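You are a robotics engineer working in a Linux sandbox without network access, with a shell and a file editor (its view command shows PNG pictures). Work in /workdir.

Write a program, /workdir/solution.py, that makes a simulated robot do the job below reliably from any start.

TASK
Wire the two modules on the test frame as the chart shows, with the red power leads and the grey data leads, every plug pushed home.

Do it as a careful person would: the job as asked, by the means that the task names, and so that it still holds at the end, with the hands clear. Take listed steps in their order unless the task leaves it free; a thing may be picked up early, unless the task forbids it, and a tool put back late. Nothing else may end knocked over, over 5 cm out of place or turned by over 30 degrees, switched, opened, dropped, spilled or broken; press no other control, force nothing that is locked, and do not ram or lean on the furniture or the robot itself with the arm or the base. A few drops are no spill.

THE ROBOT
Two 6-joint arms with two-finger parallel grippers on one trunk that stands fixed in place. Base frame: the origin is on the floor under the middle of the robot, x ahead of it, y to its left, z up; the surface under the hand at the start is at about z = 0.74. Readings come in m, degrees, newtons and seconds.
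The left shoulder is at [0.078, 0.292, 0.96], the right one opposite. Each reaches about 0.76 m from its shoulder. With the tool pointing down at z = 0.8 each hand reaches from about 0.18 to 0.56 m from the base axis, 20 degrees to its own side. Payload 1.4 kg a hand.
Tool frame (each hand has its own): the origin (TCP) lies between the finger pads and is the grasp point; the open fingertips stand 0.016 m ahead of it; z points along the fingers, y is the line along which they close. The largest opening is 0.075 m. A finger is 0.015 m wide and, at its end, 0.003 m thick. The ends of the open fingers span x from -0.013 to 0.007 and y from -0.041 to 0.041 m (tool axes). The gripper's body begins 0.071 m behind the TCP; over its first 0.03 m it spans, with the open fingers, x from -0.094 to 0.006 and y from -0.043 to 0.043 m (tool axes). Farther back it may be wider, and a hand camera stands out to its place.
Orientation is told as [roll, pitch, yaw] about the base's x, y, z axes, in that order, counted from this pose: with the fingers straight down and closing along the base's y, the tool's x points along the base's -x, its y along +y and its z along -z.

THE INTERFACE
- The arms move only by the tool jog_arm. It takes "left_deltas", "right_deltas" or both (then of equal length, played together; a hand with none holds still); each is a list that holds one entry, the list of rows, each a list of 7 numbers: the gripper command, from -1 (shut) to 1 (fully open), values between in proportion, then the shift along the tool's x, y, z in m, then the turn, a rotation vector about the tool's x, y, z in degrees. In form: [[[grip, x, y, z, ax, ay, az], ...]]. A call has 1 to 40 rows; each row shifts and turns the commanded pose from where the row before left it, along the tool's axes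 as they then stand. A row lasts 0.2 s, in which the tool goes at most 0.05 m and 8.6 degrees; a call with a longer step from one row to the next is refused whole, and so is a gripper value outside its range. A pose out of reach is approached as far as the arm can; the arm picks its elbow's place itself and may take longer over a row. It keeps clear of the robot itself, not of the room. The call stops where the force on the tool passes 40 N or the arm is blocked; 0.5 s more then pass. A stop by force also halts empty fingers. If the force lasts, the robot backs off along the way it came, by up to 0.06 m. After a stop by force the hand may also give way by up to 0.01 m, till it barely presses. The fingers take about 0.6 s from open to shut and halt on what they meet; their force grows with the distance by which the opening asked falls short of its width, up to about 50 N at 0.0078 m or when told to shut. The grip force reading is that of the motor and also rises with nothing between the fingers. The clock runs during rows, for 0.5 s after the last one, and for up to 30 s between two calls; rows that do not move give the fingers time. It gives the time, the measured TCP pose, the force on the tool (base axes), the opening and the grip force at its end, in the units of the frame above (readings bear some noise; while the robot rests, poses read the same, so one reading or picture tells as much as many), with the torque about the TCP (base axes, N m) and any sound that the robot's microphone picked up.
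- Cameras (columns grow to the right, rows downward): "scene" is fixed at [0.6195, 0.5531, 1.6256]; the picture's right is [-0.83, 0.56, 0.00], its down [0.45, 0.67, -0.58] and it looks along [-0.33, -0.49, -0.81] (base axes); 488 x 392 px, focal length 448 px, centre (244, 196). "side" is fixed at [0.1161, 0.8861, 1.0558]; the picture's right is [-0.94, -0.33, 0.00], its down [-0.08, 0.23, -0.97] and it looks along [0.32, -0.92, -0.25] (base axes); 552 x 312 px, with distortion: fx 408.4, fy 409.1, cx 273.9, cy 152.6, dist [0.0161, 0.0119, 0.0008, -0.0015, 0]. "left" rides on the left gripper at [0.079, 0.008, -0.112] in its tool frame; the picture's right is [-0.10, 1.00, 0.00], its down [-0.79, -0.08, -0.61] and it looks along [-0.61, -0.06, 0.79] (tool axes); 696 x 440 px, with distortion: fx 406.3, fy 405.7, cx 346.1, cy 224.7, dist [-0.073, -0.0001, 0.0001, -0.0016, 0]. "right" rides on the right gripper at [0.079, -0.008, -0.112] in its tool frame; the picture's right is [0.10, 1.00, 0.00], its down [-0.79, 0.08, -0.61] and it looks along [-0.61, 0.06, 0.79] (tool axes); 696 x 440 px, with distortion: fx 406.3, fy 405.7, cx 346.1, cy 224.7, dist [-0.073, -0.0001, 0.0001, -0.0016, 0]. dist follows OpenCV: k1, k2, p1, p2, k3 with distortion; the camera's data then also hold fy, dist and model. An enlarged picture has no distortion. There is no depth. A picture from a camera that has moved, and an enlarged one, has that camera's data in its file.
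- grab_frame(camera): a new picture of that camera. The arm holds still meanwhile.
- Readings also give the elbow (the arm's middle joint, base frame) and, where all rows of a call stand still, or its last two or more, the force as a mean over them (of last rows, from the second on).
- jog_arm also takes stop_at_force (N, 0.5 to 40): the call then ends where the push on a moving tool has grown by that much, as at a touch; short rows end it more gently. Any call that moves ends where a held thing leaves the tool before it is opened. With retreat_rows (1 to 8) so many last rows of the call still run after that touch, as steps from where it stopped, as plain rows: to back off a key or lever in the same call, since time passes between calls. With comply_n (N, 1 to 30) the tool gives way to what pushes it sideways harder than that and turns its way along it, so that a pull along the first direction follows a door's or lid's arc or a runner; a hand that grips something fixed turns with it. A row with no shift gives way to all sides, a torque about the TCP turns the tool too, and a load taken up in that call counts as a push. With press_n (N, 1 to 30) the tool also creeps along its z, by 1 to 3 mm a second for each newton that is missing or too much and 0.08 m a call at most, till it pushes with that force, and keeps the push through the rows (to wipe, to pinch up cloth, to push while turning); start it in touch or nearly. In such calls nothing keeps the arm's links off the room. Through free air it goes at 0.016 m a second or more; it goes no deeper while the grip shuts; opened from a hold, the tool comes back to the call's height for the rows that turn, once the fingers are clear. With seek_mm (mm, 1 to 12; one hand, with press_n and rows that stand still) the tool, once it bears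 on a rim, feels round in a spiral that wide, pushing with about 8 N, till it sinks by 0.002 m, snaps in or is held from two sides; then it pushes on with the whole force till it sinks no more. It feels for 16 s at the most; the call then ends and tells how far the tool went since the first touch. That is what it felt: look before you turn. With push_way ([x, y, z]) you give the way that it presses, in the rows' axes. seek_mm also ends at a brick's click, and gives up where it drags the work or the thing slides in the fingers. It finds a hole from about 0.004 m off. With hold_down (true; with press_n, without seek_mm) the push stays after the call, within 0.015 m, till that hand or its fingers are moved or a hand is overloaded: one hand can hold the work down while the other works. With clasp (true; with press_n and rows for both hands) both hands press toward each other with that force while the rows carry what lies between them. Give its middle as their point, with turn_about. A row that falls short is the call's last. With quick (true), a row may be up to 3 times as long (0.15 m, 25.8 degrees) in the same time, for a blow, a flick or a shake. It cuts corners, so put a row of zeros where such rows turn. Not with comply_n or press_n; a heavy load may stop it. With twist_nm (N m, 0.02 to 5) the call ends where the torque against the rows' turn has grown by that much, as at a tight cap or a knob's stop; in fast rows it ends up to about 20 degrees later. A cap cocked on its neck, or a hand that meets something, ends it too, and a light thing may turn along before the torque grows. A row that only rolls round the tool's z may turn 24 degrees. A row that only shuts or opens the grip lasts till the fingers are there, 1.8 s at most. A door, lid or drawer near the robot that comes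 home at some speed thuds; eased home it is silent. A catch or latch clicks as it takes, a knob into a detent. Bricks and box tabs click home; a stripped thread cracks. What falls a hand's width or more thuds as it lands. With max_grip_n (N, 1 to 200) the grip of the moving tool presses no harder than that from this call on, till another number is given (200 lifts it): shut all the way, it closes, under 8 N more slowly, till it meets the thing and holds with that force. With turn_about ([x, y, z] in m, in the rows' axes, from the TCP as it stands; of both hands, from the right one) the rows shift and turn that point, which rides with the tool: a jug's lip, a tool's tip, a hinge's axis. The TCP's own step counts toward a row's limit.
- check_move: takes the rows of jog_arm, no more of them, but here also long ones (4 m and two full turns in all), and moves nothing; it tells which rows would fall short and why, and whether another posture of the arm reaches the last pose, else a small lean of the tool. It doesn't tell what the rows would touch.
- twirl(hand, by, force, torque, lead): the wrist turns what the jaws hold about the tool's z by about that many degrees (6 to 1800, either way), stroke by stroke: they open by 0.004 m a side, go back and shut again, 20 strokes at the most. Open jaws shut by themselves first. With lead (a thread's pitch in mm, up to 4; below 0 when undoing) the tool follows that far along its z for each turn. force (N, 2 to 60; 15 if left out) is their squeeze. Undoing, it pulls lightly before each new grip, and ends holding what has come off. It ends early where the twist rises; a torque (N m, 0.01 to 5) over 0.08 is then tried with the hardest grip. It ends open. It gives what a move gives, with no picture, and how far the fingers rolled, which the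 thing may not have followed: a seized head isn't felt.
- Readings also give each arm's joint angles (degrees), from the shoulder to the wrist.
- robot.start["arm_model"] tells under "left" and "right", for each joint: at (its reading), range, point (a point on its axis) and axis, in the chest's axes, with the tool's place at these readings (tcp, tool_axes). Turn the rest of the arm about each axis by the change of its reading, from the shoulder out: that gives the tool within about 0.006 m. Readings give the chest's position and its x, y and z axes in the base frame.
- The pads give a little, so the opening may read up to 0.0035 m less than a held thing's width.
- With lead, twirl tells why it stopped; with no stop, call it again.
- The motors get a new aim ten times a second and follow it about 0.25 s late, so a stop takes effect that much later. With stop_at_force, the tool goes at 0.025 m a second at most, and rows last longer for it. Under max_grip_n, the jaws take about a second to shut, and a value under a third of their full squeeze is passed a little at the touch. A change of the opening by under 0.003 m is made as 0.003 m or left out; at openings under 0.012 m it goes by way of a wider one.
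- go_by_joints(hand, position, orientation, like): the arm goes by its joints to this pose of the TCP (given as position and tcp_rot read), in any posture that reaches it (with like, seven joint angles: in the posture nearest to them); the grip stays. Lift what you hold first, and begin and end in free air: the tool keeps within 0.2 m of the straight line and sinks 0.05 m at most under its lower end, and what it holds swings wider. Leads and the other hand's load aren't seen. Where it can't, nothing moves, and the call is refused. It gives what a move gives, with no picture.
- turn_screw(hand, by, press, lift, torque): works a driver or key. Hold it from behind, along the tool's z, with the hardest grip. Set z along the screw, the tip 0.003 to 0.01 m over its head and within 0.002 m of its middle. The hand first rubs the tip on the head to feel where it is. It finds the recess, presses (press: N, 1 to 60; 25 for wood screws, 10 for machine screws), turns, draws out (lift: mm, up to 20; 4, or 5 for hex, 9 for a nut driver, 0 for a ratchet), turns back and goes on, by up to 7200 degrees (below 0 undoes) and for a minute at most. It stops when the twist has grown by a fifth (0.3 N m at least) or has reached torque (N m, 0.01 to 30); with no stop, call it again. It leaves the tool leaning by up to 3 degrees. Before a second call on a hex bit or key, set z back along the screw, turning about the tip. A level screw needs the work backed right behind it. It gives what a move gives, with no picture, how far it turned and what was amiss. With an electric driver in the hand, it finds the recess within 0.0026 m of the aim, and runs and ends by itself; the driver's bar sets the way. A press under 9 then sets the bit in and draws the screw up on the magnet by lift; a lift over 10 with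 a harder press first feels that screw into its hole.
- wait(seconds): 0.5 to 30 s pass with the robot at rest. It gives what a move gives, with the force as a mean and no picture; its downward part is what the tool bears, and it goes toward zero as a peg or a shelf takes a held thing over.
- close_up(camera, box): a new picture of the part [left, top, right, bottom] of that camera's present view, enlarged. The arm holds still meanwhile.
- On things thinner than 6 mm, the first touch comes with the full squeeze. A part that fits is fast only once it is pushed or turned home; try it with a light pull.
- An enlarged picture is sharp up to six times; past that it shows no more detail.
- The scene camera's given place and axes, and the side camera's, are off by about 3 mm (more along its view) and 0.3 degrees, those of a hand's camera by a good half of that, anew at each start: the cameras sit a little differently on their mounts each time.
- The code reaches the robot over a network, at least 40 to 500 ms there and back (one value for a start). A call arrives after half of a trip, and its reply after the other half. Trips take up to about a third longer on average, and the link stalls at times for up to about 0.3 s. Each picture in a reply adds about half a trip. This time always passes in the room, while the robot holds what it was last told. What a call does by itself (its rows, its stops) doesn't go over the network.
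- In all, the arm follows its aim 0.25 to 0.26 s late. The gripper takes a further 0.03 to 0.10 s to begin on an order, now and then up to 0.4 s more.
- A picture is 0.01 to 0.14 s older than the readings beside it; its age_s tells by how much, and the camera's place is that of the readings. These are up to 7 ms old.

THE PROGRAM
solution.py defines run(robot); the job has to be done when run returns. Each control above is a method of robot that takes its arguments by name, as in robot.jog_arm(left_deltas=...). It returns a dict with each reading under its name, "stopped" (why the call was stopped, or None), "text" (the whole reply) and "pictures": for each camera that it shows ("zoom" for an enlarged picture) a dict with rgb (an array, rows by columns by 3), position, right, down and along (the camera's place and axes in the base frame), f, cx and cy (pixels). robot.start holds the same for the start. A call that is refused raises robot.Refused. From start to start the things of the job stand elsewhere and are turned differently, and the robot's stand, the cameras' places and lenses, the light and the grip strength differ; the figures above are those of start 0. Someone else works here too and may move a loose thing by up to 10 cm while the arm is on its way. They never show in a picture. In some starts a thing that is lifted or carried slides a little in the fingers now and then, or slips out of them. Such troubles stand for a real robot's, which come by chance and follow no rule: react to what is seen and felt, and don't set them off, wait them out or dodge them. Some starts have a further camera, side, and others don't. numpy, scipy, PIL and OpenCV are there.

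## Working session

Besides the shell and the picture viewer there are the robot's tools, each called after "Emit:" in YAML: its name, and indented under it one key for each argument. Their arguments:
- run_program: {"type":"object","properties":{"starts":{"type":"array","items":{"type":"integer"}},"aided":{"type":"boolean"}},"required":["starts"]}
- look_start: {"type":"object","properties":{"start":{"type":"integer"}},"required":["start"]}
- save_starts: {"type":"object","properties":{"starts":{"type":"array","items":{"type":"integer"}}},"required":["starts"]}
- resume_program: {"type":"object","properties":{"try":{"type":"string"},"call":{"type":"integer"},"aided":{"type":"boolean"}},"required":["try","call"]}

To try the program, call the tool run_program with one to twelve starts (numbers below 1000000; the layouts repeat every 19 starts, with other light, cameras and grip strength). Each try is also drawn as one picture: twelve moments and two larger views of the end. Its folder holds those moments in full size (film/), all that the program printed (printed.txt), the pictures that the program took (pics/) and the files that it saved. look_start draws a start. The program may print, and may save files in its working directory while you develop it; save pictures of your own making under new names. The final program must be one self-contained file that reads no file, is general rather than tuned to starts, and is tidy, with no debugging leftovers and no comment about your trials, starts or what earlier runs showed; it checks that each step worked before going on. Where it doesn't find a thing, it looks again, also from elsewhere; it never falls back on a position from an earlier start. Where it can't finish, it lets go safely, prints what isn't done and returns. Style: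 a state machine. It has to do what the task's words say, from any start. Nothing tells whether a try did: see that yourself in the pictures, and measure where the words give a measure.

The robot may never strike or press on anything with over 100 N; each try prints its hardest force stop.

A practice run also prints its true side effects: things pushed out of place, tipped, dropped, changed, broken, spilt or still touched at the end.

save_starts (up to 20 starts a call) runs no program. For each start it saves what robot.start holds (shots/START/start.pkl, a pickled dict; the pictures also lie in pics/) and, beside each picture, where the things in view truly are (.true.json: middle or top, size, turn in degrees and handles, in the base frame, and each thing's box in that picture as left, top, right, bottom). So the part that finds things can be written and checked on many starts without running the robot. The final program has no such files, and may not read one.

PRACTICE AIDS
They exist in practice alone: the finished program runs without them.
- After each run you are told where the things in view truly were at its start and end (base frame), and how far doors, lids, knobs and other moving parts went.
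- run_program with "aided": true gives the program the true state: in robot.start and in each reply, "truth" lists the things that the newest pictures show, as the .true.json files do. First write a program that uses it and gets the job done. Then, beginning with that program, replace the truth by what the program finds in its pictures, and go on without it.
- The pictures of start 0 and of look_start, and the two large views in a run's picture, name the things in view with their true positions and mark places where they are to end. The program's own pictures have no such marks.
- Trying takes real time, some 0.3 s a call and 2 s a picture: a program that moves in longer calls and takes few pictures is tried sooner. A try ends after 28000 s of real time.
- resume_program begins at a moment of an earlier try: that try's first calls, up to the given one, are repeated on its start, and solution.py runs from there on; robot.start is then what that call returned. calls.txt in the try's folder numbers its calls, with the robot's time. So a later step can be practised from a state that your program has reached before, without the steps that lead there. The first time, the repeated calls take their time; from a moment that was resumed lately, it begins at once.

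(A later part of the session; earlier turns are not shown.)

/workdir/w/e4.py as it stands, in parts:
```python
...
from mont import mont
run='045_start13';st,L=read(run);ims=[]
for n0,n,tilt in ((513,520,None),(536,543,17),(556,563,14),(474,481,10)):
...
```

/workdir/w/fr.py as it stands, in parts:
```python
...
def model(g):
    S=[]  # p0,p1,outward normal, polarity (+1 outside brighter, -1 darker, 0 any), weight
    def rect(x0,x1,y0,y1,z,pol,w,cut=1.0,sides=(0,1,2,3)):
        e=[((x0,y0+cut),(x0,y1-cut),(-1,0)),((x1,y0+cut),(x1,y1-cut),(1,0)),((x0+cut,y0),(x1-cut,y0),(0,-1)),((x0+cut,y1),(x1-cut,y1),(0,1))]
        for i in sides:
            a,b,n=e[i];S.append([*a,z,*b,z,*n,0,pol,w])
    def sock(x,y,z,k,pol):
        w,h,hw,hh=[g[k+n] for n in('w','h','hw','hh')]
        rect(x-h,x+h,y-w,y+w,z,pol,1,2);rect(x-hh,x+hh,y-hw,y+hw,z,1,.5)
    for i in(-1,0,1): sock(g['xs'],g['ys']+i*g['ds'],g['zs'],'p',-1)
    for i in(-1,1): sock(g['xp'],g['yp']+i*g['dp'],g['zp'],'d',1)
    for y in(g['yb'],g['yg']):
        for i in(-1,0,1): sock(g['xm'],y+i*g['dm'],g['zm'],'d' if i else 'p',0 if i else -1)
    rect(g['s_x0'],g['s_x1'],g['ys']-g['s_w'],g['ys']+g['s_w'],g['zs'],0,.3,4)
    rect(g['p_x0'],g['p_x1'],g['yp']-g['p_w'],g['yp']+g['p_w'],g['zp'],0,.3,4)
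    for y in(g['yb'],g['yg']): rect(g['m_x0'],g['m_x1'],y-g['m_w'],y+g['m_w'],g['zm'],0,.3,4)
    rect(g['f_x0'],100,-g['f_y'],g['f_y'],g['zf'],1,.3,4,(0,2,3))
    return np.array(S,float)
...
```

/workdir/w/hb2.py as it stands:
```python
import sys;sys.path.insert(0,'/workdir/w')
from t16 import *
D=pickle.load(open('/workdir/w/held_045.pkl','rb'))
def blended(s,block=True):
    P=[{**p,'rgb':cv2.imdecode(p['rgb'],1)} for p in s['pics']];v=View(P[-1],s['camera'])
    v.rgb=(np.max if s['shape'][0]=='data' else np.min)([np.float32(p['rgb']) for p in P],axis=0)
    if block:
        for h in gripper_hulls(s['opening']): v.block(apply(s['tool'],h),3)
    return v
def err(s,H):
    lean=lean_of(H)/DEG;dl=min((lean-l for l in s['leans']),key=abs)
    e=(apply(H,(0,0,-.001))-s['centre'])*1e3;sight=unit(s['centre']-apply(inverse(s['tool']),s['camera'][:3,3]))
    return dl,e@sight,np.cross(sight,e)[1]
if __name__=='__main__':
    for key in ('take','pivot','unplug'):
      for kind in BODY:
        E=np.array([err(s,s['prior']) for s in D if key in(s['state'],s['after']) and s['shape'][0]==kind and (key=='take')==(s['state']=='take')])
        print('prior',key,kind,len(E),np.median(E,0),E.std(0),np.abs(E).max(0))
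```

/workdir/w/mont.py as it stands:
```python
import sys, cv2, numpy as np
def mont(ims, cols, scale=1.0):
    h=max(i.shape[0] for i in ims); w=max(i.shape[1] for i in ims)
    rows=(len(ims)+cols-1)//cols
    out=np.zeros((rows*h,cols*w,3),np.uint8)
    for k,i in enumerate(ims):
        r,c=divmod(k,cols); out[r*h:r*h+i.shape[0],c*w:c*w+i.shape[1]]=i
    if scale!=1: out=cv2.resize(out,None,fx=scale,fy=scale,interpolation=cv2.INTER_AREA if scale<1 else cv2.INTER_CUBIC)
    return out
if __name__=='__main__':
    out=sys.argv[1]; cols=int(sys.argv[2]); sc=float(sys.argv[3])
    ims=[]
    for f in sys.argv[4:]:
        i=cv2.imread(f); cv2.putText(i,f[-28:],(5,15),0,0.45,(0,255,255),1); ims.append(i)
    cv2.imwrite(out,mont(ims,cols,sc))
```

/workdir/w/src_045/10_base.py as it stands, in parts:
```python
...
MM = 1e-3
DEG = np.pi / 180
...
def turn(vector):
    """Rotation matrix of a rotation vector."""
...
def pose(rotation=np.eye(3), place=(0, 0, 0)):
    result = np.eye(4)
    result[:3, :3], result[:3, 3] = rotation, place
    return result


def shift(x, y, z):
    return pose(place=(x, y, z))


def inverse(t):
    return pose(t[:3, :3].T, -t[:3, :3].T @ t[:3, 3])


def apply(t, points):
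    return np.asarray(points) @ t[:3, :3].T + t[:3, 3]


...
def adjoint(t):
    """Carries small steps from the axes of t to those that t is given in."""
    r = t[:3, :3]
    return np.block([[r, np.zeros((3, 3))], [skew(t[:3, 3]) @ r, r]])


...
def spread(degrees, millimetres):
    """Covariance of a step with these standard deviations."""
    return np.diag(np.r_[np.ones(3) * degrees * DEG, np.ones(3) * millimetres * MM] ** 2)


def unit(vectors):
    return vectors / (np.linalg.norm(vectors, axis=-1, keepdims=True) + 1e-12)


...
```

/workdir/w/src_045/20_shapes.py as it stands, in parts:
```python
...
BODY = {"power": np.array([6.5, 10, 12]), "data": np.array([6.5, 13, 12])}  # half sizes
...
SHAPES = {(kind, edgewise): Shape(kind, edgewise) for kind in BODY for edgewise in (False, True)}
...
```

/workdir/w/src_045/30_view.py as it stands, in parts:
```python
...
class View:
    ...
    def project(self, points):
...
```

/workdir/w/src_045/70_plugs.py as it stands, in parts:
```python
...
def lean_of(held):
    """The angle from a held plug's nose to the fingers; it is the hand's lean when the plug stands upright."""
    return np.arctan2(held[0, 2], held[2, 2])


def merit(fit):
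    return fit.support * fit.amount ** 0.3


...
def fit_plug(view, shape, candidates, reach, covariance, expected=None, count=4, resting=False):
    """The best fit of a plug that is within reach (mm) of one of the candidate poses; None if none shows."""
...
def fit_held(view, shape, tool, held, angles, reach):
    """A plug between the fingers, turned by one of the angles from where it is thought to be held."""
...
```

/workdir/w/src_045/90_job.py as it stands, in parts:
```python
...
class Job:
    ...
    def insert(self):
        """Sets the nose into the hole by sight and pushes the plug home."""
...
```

```bash
cd /workdir; cat > w/hb3.py <<'EOF'
import sys,time;sys.path.insert(0,'/workdir/w')
from hb2 import *
cv2.setNumThreads(1)
class Sh:
    def __init__(s,shape,pol):
        s.s=shape;s.pol=pol
    def outline(s,eye):
        o=s.s.outline(eye);o[:,9]=s.pol*(o[:,10]>.9)*(o[:,2]>-.0119);return o
def cur(s,block=True,pol=0):
    v=blended(s,block);S=SHAPES[s['shape']]
    if pol: S=Sh(S,(1 if s['shape'][0]=='data' else -1)*(pol==1 or s['shape'][0]=='power'))
    fit=fit_held(v,S,s['tool'],s['prior'],range(-15,16,5),4)
    if fit.support<.8: fit=max(fit,fit_held(v,S,s['tool'],s['prior'],range(-40,61,5),9),key=merit)
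    return fit
def report(name,f,sel=D):
    t=time.time();R=[]
    for s in sel:
        fit=f(s);R.append((*err(s,inverse(s['tool'])@fit.pose),fit.support))
    R=np.array(R);print('==',name,'%.0fs'%(time.time()-t))
    for st in ('take','present'):
        for kind in BODY:
            m=np.array([s['state']==st and s['shape'][0]==kind for s in sel])
            if m.any(): E=R[m];print('  ',st,kind,'med',np.median(E[:,:3],0),'mad',1.48*np.median(np.abs(E[:,:3]-np.median(E[:,:3],0)),0),'support %.2f %.2f'%(np.median(E[:,3]),E[:,3].min()))
    print('   bad',[(s['run'][9:],s['n'],s['shape'][0][0],s['state'][0],r[:2].round().astype(int).tolist(),round(float(r[3]),2)) for s,r in zip(sel,R) if abs(r[0])>6 or abs(r[1])>5])
    return R
if __name__=='__main__':
    k=int(sys.argv[1])
    for name,f in list({'current':cur,'unblocked':lambda s:cur(s,False),'polarity':lambda s:cur(s,True,1),'both':lambda s:cur(s,False,1)}.items())[k::2]: report(name,f)
EOF
(python3 w/hb3.py 0 > w/o0 &  python3 w/hb3.py 1 > w/o1; wait); cat w/o0 w/o1
```

```text
== current 59s
   take power med [ 1.4  0.2 -1.4] mad [2.6 0.8 0.7] support 0.94 0.77
   take data med [ 0.2  0.3 -1.2] mad [2.2 0.7 0.6] support 0.96 0.64
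   present power med [-0.9  0.9 -0.5] mad [1.1 2.5 0.4] support 0.84 0.69
   present data med [-0.7  2.3 -0.2] mad [1.  1.4 0.5] support 0.85 0.66
   bad [('0', 309, 'p', 'p', [7, 1], 0.8), ('0', 339, 'p', 't', [15, 5], 0.94), ('11', 143, 'd', 'p', [0, 7], 0.94), ('11', 342, 'p', 'p', [4, -5], 0.89), ('11', 359, 'p', 'p', [2, -6], 0.84), ('13', 520, 'd', 't', [38, 9], 0.64), ('13', 543, 'd', 'p', [4, 10], 0.92), ('13', 563, 'd', 'p', [-9, 19], 0.74), ('16', 396, 'd', 't', [6, 1], 0.83), ('18', 318, 'p', 'p', [-17, -7], 0.7), ('18', 359, 'p', 'p', [-84, -5], 0.73), ('18', 376, 'p', 'p', [-82, -4], 0.75), ('8', 331, 'p', 'p', [-9, -6], 0.78)]
== polarity 55s
   take power med [ 0.5  0.1 -1.4] mad [2.4 0.8 0.7] support 0.93 0.71
   take data med [ 0.4  0.2 -1.2] mad [2.  0.6 0.6] support 0.96 0.56
   present power med [-0.9  0.8 -0.5] mad [1.  1.8 0.4] support 0.83 0.64
   present data med [-0.3  2.6 -0.3] mad [0.7 1.  0.4] support 0.85 0.62
   bad [('0', 309, 'p', 'p', [7, 1], 0.85), ('11', 143, 'd', 'p', [0, 7], 0.94), ('11', 159, 'd', 'p', [0, 6], 0.88), ('13', 520, 'd', 't', [41, 10], 0.56), ('13', 543, 'd', 'p', [4, 10], 0.93), ('13', 563, 'd', 'p', [-13, 18], 0.73), ('18', 318, 'p', 'p', [6, 6], 0.65), ('18', 337, 'p', 'p', [5, -12], 0.79), ('18', 359, 'p', 'p', [-86, -6], 0.64), ('18', 376, 'p', 'p', [-26, -5], 0.69), ('5', 195, 'p', 't', [12, 1], 0.71)]
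== unblocked 75s
   take power med [ 1.8  0.2 -1.3] mad [2.7 0.8 0.7] support 0.87 0.73
   take data med [ 0.1  0.4 -1.2] mad [2.2 0.9 0.6] support 0.90 0.47
   present power med [-0.1  4.2 -0.5] mad [1.  2.8 0.4] support 0.72 0.57
   present data med [ 1.3  5.9 -0.2] mad [1.1 1.7 0.5] support 0.78 0.66
   bad [('0', 76, 'd', 'p', [2, 6], 0.81), ('0', 133, 'd', 'p', [3, 8], 0.76), ('0', 309, 'p', 'p', [-7, 2], 0.66), ('0', 514, 'd', 'p', [4, 9], 0.78), ('11', 74, 'd', 'p', [-33, 8], 0.72), ('11', 127, 'd', 'p', [0, 5], 0.93), ('11', 143, 'd', 'p', [1, 8], 0.87), ('11', 159, 'd', 'p', [1, 9], 0.83), ('11', 202, 'd', 'p', [2, 6], 0.76), ('11', 260, 'p', 'p', [3, 8], 0.73), ('11', 359, 'p', 'p', [1, 5], 0.72), ('11', 379, 'p', 'p', [8, 11], 0.72), ('11', 522, 'p', 'p', [7, 12], 0.83), ('11', 545, 'd', 't', [7, 1], 0.83), ('11', 569, 'd', 'p', [2, 6], 0.83), ('13', 75, 'd', 'p', [2, 6], 0.75), ('13', 124, 'd', 'p', [1, 6], 0.76), ('13', 149, 'd', 'p', [0, 7], 0.66), ('13', 312, 'p', 'p', [0, 6], 0.72), ('13', 481, 'd', 'p', [3, 6], 0.86), ('13', 520, 'd', 't', [-34, 3], 0.47), ('13', 543, 'd', 'p', [4, 10], 0.77), ('13', 563, 'd', 'p', [-2, 7], 0.75), ('15', 144, 'd', 'p', [2, 8], 0.7), ('15', 208, 'd', 'p', [2, 6], 0.69), ('15', 311, 'p', 'p', [0, 6], 0.67), ('15', 349, 'p', 'p', [2, 10], 0.7), ('15', 549, 'd', 'p', [1, 7], 0.79), ('15', 597, 'd', 'p', [-3, 5], 0.85), ('16', 127, 'd', 'p', [1, 7], 0.78), ('16', 396, 'd', 't', [7, 1], 0.83), ('16', 465, 'd', 'p', [1, 5], 0.93), ('18', 80, 'd', 'p', [2, 7], 0.7), ('18', 144, 'd', 'p', [1, 5], 0.9), ('18', 228, 'p', 'p', [4, 6], 0.77), ('18', 293, 'p', 'p', [3, 6], 0.84), ('18', 318, 'p', 'p', [-1, 5], 0.73), ('18', 359, 'p', 'p', [-78, 15], 0.57), ('18', 376, 'p', 'p', [-82, -4], 0.72), ('18', 583, 'd', 'p', [1, 7], 0.74), ('2',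 74, 'd', 'p', [5, 9], 0.79), ('2', 128, 'd', 'p', [6, 5], 0.79), ('2', 225, 'p', 't', [11, 2], 0.79), ('2', 430, 'd', 'p', [1, 5], 0.78), ('2', 483, 'd', 'p', [2, 8], 0.71), ('5', 90, 'd', 'p', [-2, 7], 0.69), ('5', 163, 'd', 'p', [3, 6], 0.74), ('5', 282, 'p', 'p', [-18, 10], 0.74), ('5', 309, 'p', 'p', [2, 6], 0.68), ('5', 322, 'p', 'p', [3, 13], 0.7), ('5', 348, 'p', 't', [15, 5], 0.83), ('5', 483, 'd', 'p', [1, 6], 0.75), ('5', 534, 'd', 'p', [2, 6], 0.8), ('6', 77, 'd', 'p', [2, 7], 0.77), ('6', 185, 'd', 'p', [2, 5], 0.76), ('6', 290, 'p', 'p', [0, 6], 0.72), ('6', 317, 'p', 'p', [2, 7], 0.71), ('6', 331, 'p', 'p', [0, 8], 0.87), ('6', 492, 'd', 'p', [0, 7], 0.7), ('6', 537, 'd', 'p', [2, 7], 0.8), ('8', 331, 'p', 'p', [-8, 6], 0.73), ('8', 496, 'p', 'p', [0, 6], 0.68), ('8', 573, 'd', 't', [13, 5], 0.88), ('8', 595, 'd', 'p', [-1, 5], 0.8)]
== both 85s
   take power med [ 1.9  0.2 -1.4] mad [2.8 0.7 0.7] support 0.86 0.69
   take data med [ 1.1  0.5 -1.2] mad [2.8 0.6 0.7] support 0.88 0.48
   present power med [-0.2  3.5 -0.5] mad [1.1 2.8 0.5] support 0.67 0.50
   present data med [ 1.3  5.9 -0.2] mad [1.  1.8 0.5] support 0.76 0.59
   bad [('0', 76, 'd', 'p', [2, 6], 0.81), ('0', 133, 'd', 'p', [3, 8], 0.78), ('0', 309, 'p', 'p', [-32, -4], 0.62), ('0', 514, 'd', 'p', [-3, 9], 0.7), ('11', 74, 'd', 'p', [-34, 9], 0.7), ('11', 127, 'd', 'p', [0, 5], 0.91), ('11', 143, 'd', 'p', [1, 8], 0.86), ('11', 159, 'd', 'p', [1, 9], 0.83), ('11', 202, 'd', 'p', [2, 6], 0.76), ('11', 379, 'p', 'p', [0, 8], 0.59), ('11', 522, 'p', 'p', [6, 12], 0.81), ('11', 545, 'd', 't', [6, 1], 0.83), ('11', 569, 'd', 'p', [2, 6], 0.83), ('13', 75, 'd', 'p', [2, 6], 0.75), ('13', 124, 'd', 'p', [1, 6], 0.76), ('13', 149, 'd', 'p', [0, 7], 0.66), ('13', 312, 'p', 'p', [0, 6], 0.72), ('13',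 481, 'd', 'p', [3, 6], 0.86), ('13', 520, 'd', 't', [-36, 1], 0.48), ('13', 543, 'd', 'p', [4, 9], 0.79), ('13', 563, 'd', 'p', [-2, 8], 0.68), ('15', 144, 'd', 'p', [2, 8], 0.7), ('15', 208, 'd', 'p', [1, 6], 0.68), ('15', 311, 'p', 'p', [-29, 12], 0.66), ('15', 349, 'p', 'p', [0, 9], 0.61), ('15', 549, 'd', 'p', [1, 7], 0.79), ('16', 127, 'd', 'p', [1, 7], 0.78), ('16', 396, 'd', 't', [7, 1], 0.87), ('16', 465, 'd', 'p', [1, 5], 0.92), ('18', 80, 'd', 'p', [3, 7], 0.71), ('18', 144, 'd', 'p', [1, 5], 0.9), ('18', 228, 'p', 'p', [1, 5], 0.71), ('18', 293, 'p', 'p', [0, 6], 0.71), ('18', 318, 'p', 'p', [-1, 5], 0.67), ('18', 337, 'p', 'p', [7, -1], 0.61), ('18', 359, 'p', 'p', [92, 0], 0.5), ('18', 376, 'p', 'p', [64, -1], 0.63), ('18', 583, 'd', 'p', [1, 7], 0.74), ('2', 74, 'd', 'p', [3, 9], 0.7), ('2', 225, 'p', 't', [11, 2], 0.79), ('2', 274, 'p', 'p', [10, 7], 0.7), ('2', 430, 'd', 'p', [1, 5], 0.78), ('2', 483, 'd', 'p', [2, 8], 0.69), ('5', 90, 'd', 'p', [-2, 7], 0.69), ('5', 144, 'd', 'p', [10, 2], 0.59), ('5', 163, 'd', 'p', [2, 6], 0.71), ('5', 282, 'p', 'p', [-18, 11], 0.7), ('5', 309, 'p', 'p', [3, 7], 0.65), ('5', 322, 'p', 'p', [3, 12], 0.68), ('5', 483, 'd', 'p', [1, 6], 0.75), ('5', 534, 'd', 'p', [2, 6], 0.78), ('6', 77, 'd', 'p', [2, 7], 0.73), ('6', 185, 'd', 'p', [2, 5], 0.76), ('6', 290, 'p', 'p', [0, 5], 0.73), ('6', 317, 'p', 'p', [2, 7], 0.67), ('6', 331, 'p', 'p', [0, 8], 0.86), ('6', 492, 'd', 'p', [0, 7], 0.73), ('6', 537, 'd', 'p', [2, 7], 0.78), ('8', 331, 'p', 'p', [-18, 5], 0.69), ('8', 573, 'd', 't', [13, 5], 0.84), ('8', 595, 'd', 'p', [-1, 5], 0.8)]
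```

```bash
cd /workdir; cat > w/hb4.py <<'EOF'
import sys,time;sys.path.insert(0,'/workdir/w')
from hb3 import *
def fit_held2(view, shape, tool, held, play):
    turning, sliding, sinking = play
    centred = pose(turn(Y * lean_of(held)), held[:3, 3] * (1, 0, 1))
    sight = unit((centred[:3, 3] - apply(inverse(tool), view.eye)) * (1, 0, 1))
    axes = adjoint(pose(centred[:3, :3].T @ np.c_[np.cross(Y, sight), Y, sight]))
    covariance = axes @ spread((1.5, turning, 1.5), (sliding, 1, sinking)) @ axes.T
    steps = int(np.ceil(turning / 3))
    candidates = [tool @ pose(place=sight * depth * MM) @ centred @ pose(turn(Y * 5 * step * DEG))
                  for step in range(-steps, steps + 1) for depth in ((-sinking, 0, sinking) if sinking > 3 else (0,))]
    return fit_plug(view, shape, candidates, 2 * sliding + 1, covariance, tool @ centred, count=COUNT)
def new(s,plays,bonus=.85,pol=1):
    v=blended(s);S=SHAPES[s['shape']];H=s['prior']
    if pol and s['state']=='present': S=Sh(S,(1 if s['shape'][0]=='data' else -1))
    key='take' if s['state']=='take' else s['after']
    if key=='pivot':
        e=apply(inverse(s['tool']),v.eye);sight=unit((H[:3,3]-e)*(1,0,1))
        H=pose(place=(np.cross(Y,sight)*-3-sight*2)*MM*(1,1,1))@H@pose(turn(Y*-5*DEG))
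    a=fit_held2(v,S,s['tool'],H,plays[key])
    if a.support>.85: return a
    b=fit_held2(v,S,s['tool'],H,(36,7,6))
    return a if merit(a)>bonus*merit(b) else b
COUNT=4
if __name__=='__main__':
    k=int(sys.argv[1])
    P=dict(take=(4,2,.7),pivot=(8,2.5,1),unplug=(2,1,.3),insert=(6,2,1))
    Q=dict(take=(4,2,.4),pivot=(8,2.5,.5),unplug=(1,1,.2),insert=(6,2,.5))
    for name,f in list({'P':lambda s:new(s,P),'Q':lambda s:new(s,Q),'P nopol':lambda s:new(s,P,pol=0),'P .8':lambda s:new(s,P,.8)}.items())[k::2]: report(name,f)
EOF
(python3 w/hb4.py 0 > w/o0 &  python3 w/hb4.py 1 > w/o1; wait); cat w/o0 w/o1 | cut -c1-900
```

```text
== P 73s
   take power med [ 0.7  0.  -1.4] mad [2.  0.7 0.8] support 0.93 0.78
   take data med [-0.1  0.3 -1.3] mad [1.8 0.8 0.5] support 0.97 0.89
   present power med [-1.2  0.2 -0.6] mad [1.4 1.9 0.5] support 0.81 0.59
   present data med [-0.4  2.  -0.2] mad [1.  1.  0.4] support 0.85 0.60
   bad [('0', 309, 'p', 'p', [6, 0], 0.85), ('11', 143, 'd', 'p', [0, 7], 0.94), ('11', 159, 'd', 'p', [0, 6], 0.87), ('11', 202, 'd', 'p', [3, -15], 0.66), ('11', 317, 'p', 'p', [-9, 0], 0.61), ('13', 267, 'p', 'p', [-8, -1], 0.64), ('13', 543, 'd', 'p', [3, 11], 0.91), ('13', 563, 'd', 'p', [1, 8], 0.7), ('18', 318, 'p', 'p', [-28, -6], 0.89), ('18', 337, 'p', 'p', [5, -13], 0.77), ('18', 359, 'p', 'p', [62, -12], 0.61), ('18', 376, 'p', 'p', [88, -5], 0.73), ('2', 106, 'd', 't', [6, 1], 0.91), ('5', 282, 'p', 'p', [-8, 0], 0.62), ('6', 290, 'p', 'p', [-13, -5], 0.69), ('8', 331, 'p', 'p', [-10, -5], 0.59), ('8', 377, 'p', 'p', [-7, -1], 0.6), ('8', 547, 'p', 'p', [-7, -1], 0.68)]
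== P nopol 77s
   take power med [ 0.7  0.  -1.4] mad [2.  0.7 0.8] support 0.93 0.78
   take data med [-0.1  0.3 -1.3] mad [1.8 0.8 0.5] support 0.97 0.89
   present power med [-1.1 -0.2 -0.6] mad [1.7 1.8 0.5] support 0.82 0.58
   present data med [-0.6  1.7 -0.1] mad [0.9 1.1 0.5] support 0.85 0.65
   bad [('0', 309, 'p', 'p', [6, 0], 0.8), ('11', 143, 'd', 'p', [0, 7], 0.92), ('11', 159, 'd', 'p', [0, 6], 0.87), ('11', 202, 'd', 'p', [28, -1], 0.68), ('11', 317, 'p', 'p', [-8, 0], 0.58), ('11', 359, 'p', 'p', [3, -6], 0.81), ('13', 267, 'p', 'p', [-8, -2], 0.69), ('13', 543, 'd', 'p', [3, 11], 0.91), ('13', 563, 'd', 'p', [0, 8], 0.73), ('18', 318, 'p', 'p', [-30, -6], 0.81), ('18', 337, 'p', 'p', [3, -7], 0.69), ('18', 359, 'p', 'p', [61, -7], 0.76), ('18', 376, 'p', 'p', [-83, -4], 0.74), ('2', 106, 'd', 't', [6, 1], 0.91), ('5', 282, 'p', 'p', [-13, -1], 0.58), ('6', 290, 'p', 'p', [-12, -3], 0.75), ('8', 331, 'p', 'p', [-9, -6], 0.75), ('8', 377, 'p', 'p', [-7, -1], 0.64), ('8', 547, 'p', 'p', [-7, -1], 0.66)]
== Q 65s
   take power med [ 1.2 -0.  -1.4] mad [2.4 0.7 0.8] support 0.93 0.75
   take data med [-0.2  0.4 -1.2] mad [1.9 0.8 0.7] support 0.96 0.87
   present power med [-1.2 -0.1 -0.6] mad [1.4 2.2 0.6] support 0.80 0.59
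   present data med [-0.5  2.1 -0.2] mad [0.8 1.5 0.4] support 0.85 0.58
   bad [('0', 109, 'd', 't', [6, 2], 0.87), ('0', 309, 'p', 'p', [6, 0], 0.85), ('11', 143, 'd', 'p', [0, 7], 0.95), ('11', 159, 'd', 'p', [0, 7], 0.87), ('11', 202, 'd', 'p', [3, -15], 0.66), ('11', 317, 'p', 'p', [-9, -3], 0.63), ('13', 267, 'p', 'p', [-8, -2], 0.62), ('13', 312, 'p', 'p', [-1, 6], 0.8), ('13', 543, 'd', 'p', [4, 10], 0.94), ('13', 563, 'd', 'p', [1, 8], 0.69), ('18', 318, 'p', 'p', [-28, -6], 0.89), ('18', 337, 'p', 'p', [5, -13], 0.77), ('18', 359, 'p', 'p', [62, -12], 0.61), ('18', 376, 'p', 'p', [88, -5], 0.7), ('2', 106, 'd', 't', [7, 1], 0.89), ('5', 282, 'p', 'p', [-8, 1], 0.59), ('5', 348, 'p', 't', [16, 5], 0.82), ('6', 290, 'p', 'p', [-13, -5], 0.69), ('8', 331, 'p', 'p', [-10, -5], 0.59), ('8', 377, 'p', 'p', [-7, -1], 0.6), ('8', 547, 'p', 'p', [-7, -1], 0.65)]
== P .8 71s
   take power med [ 0.5  0.  -1.4] mad [2.2 0.7 0.8] support 0.93 0.78
   take data med [-0.1  0.3 -1.3] mad [1.8 0.8 0.5] support 0.97 0.89
   present power med [-1.3  0.1 -0.6] mad [1.4 1.6 0.5] support 0.81 0.59
   present data med [-0.4  2.  -0.2] mad [0.9 1.  0.4] support 0.85 0.58
   bad [('0', 309, 'p', 'p', [6, 0], 0.85), ('11', 143, 'd', 'p', [0, 7], 0.94), ('11', 159, 'd', 'p', [0, 6], 0.87), ('11', 317, 'p', 'p', [-9, 0], 0.61), ('13', 267, 'p', 'p', [-8, -1], 0.64), ('13', 543, 'd', 'p', [3, 11], 0.91), ('13', 563, 'd', 'p', [1, 8], 0.7), ('18', 318, 'p', 'p', [-28, -6], 0.89), ('18', 337, 'p', 'p', [5, -13], 0.77), ('18', 359, 'p', 'p', [62, -12], 0.61), ('18', 376, 'p', 'p', [88, -5], 0.73), ('2', 106, 'd', 't', [6, 1], 0.91), ('5', 282, 'p', 'p', [-8, 0], 0.62), ('6', 290, 'p', 'p', [-13, -5], 0.69), ('8', 331, 'p', 'p', [-10, -5], 0.59), ('8', 377, 'p', 'p', [-7, -1], 0.6), ('8', 547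, 'p', 'p', [-7, -1], 0.68)]
```

```bash
cd /workdir; cat > w/hb5.py <<'EOF'
import sys;sys.path.insert(0,'/workdir/w')
from hb4 import *
from mont import mont
P=dict(take=(4,2,.7),pivot=(8,2.5,1),unplug=(2,1,.3),insert=(6,2,1))
ims=[]
for a in sys.argv[1:]:
    k,n=a.split('/');s=next(s for s in D if s['run']=='045_start'+k and s['n']==int(n));v=blended(s);f=new(s,P)
    im=np.clip(v.rgb[:,:,::-1]*min(3,150/np.percentile(v.rgb,70))*(1-.15*v.blocked[...,None]),0,255).astype(np.uint8).copy()
    for p,g in zip(v.project(apply(f.pose,f.points[:,:3])),f.agrees): cv2.circle(im,tuple(map(int,p)),1,(0,255,0) if g else (0,0,255),-1)
    S=SHAPES[s['shape']];lean=min(s['leans'],key=lambda l:abs(l-lean_of(s['prior'])/DEG+7));T=s['tool']@pose(turn(Y*lean*DEG),s['centre']*(1,0,1))@shift(0,0,.001)
    for p in v.project(apply(T,S.outline(apply(inverse(T),v.eye))[:,:3])): cv2.circle(im,tuple(map(int,p)),1,(255,160,0),-1)
    im=im[40:400,170:530].copy();cv2.putText(im,a,(5,20),0,.6,(0,255,255),2);ims.append(im);print(a,'prior err',np.array(err(s,s['prior'])),'fit err',np.array(err(s,inverse(s['tool'])@f.pose)),s['leans'])
cv2.imwrite('w/a.png',mont(ims,4,1.15))
EOF
python3 w/hb5.py 18/318 11/317 6/290 8/331 11/143 11/202 11/342 8/547
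```

```text
18/318 prior err [ 0.9 -7.7 -7.6] fit err [-27.9  -5.8  -5.4] [np.float64(20.904454946804254), np.float64(18.904454946804254)]
11/317 prior err [-10.2   1.6  -5.3] fit err [-8.8 -0.1 -2.4] [np.float64(28.848540864501363), np.float64(6.848540864501363)]
6/290 prior err [-9.9  0.7 -5.7] fit err [-13.   -4.8  -3.2] [np.float64(29.254934995031324), np.float64(7.2549349950313236)]
8/331 prior err [-13.3   0.9  -6.3] fit err [-10.   -4.6  -3.1] [np.float64(33.25605123624018), np.float64(5.256051236240182)]
11/143 prior err [ 0.6  4.7 -0.9] fit err [-0.3  6.5 -0.7] [np.float64(25.281456045174437), np.float64(23.281456045174437)]
11/202 prior err [ 0.8 -1.1  1. ] fit err [  3.  -14.8   1. ] [np.float64(21.224360126538635), np.float64(19.224360126538635)]
11/342 prior err [ 3.9 -1.6  2.4] fit err [-2.9 -1.6 -0. ] [np.float64(24.634668710989764), np.float64(16.634668710989764)]
8/547 prior err [ 7.8  0.7 -4.7] fit err [-7.3 -0.9 -2.1] [np.float64(28.147311442552972), np.float64(12.147311442552972)]
```

View /workdir/w/a.png

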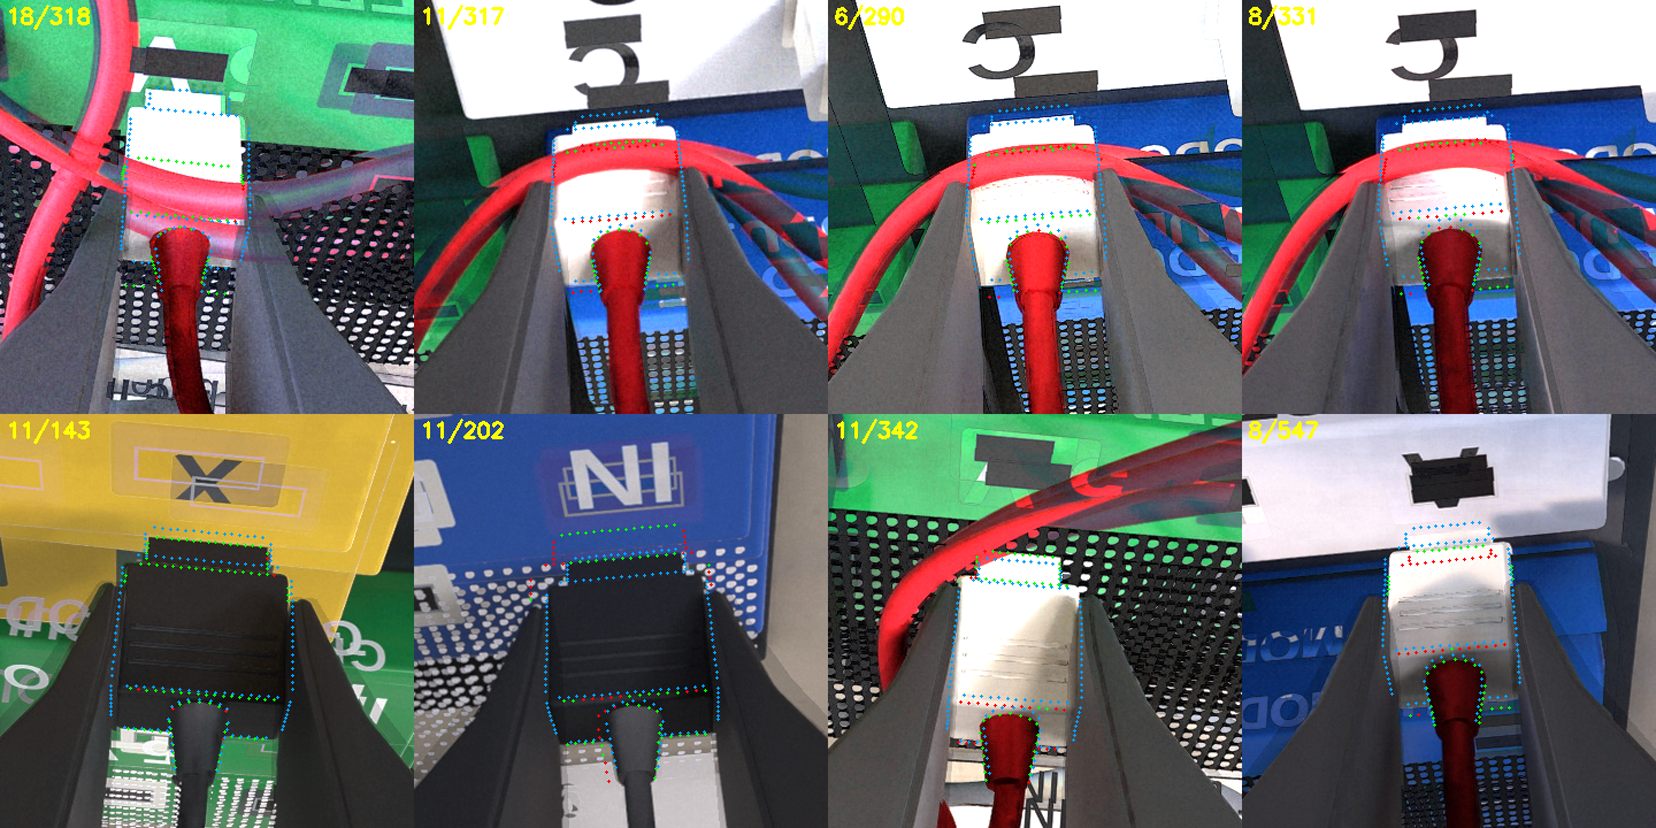

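```bash
cd /workdir; cat > w/hb6.py <<'EOF'
import sys;sys.path.insert(0,'/workdir/w')
from hb2 import *
for kind in BODY:
    S=SHAPES[kind,False];rows=[]
    for s in D:
        if s['after']=='pivot' and s['state']=='present' and s['shape']==(kind,False):
            lean=min(s['leans']) if abs(s['leans'][0]-s['leans'][1])>5 else np.mean(s['leans'])
            T=pose(turn(Y*lean*DEG),s['centre']*(1,0,1))@shift(0,0,.001);H=s['prior']
            rows.append([lean_of(H)/DEG,lean-lean_of(H)/DEG,*((T[:3,3]-H[:3,3])[[0,2]]*1e3)])
    R=np.array(rows);print(kind,np.median(R,0),1.48*np.median(np.abs(R-np.median(R,0)),0));print(R[np.argsort(R[:,0])].round().astype(int).T)
EOF
python3 w/hb6.py
```

```text
power [20.7 -9.2  4.1  1.5] [2.3 3.8 0.8 1.4]
[[ 15  16  18  18  18  18  18  19  19  19  19  19  19  19  20  20  20  20  20  21  21  21  21  21  21  21  22  22  22  22  22  22  22  23  23  23  25  25  25  27]
 [ -4 -11 -12 -10  -9   0  -5 -12   1  -6   0 -12  -5 -10  -8  -6 -14  -8 -15 -12 -11  -8 -10  -7 -14 -16 -10 -12 -11  -7 -11  -7 -13 -14   0 -10  -7  -3  -9  -6]
 [  2   0   5   4   4   3   4   5   2   2   4   5   4   4   4   4   5   4   6   5   6   4   4   4   5   5   4   4   4   4   4   4   5   5   3   5   4   3   5   3]
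 [  5  -5   2   3   2   2   1   1   1   4   2   2   1  -2   0   2   1   2   3   1   1   3   2   3   2   3   1   3   1   0   2  -1   1   3   0   0   3   1  -3   1]]
data [20.8 -3.9  3.1 -2.2] [3.1 3.9 0.8 1.9]
[[ 17  18  18  18  18  19  19  19  19  19  20  20  20  20  20  20  20  21  21  21  21  21  22  22  22  22  23  23  24  25  25  27  30  32  36  36  56  59]
 [  0   0   0  -6   0  -3   0  -4  -5  -6  -4  -2  -7   0  -2  -4  -4  -4  -8  -6  -5   0  -7  -8 -10   0  -7   0  -5  -9  -2  -6  -4   0  -7  -3 -14 -17]
 [  3   2   4   4   3   3   3   2   1   4   3   3   4   2   3   3   2   3   4   1   1   3   3   1   4   3   3   3   2   4   3   3   3   3   5   1   5   8]
 [ -2  -4  -3  -1  -4  -1  -4  -4  -3  -4  -1  -4  -2   0  -1  -2  -3  -2  -2  -5  -3  -4  -1  -3  -2  -5  -2  -3  -2  -1  -1   0   2   0  -2  -1  -9 -18]]
```

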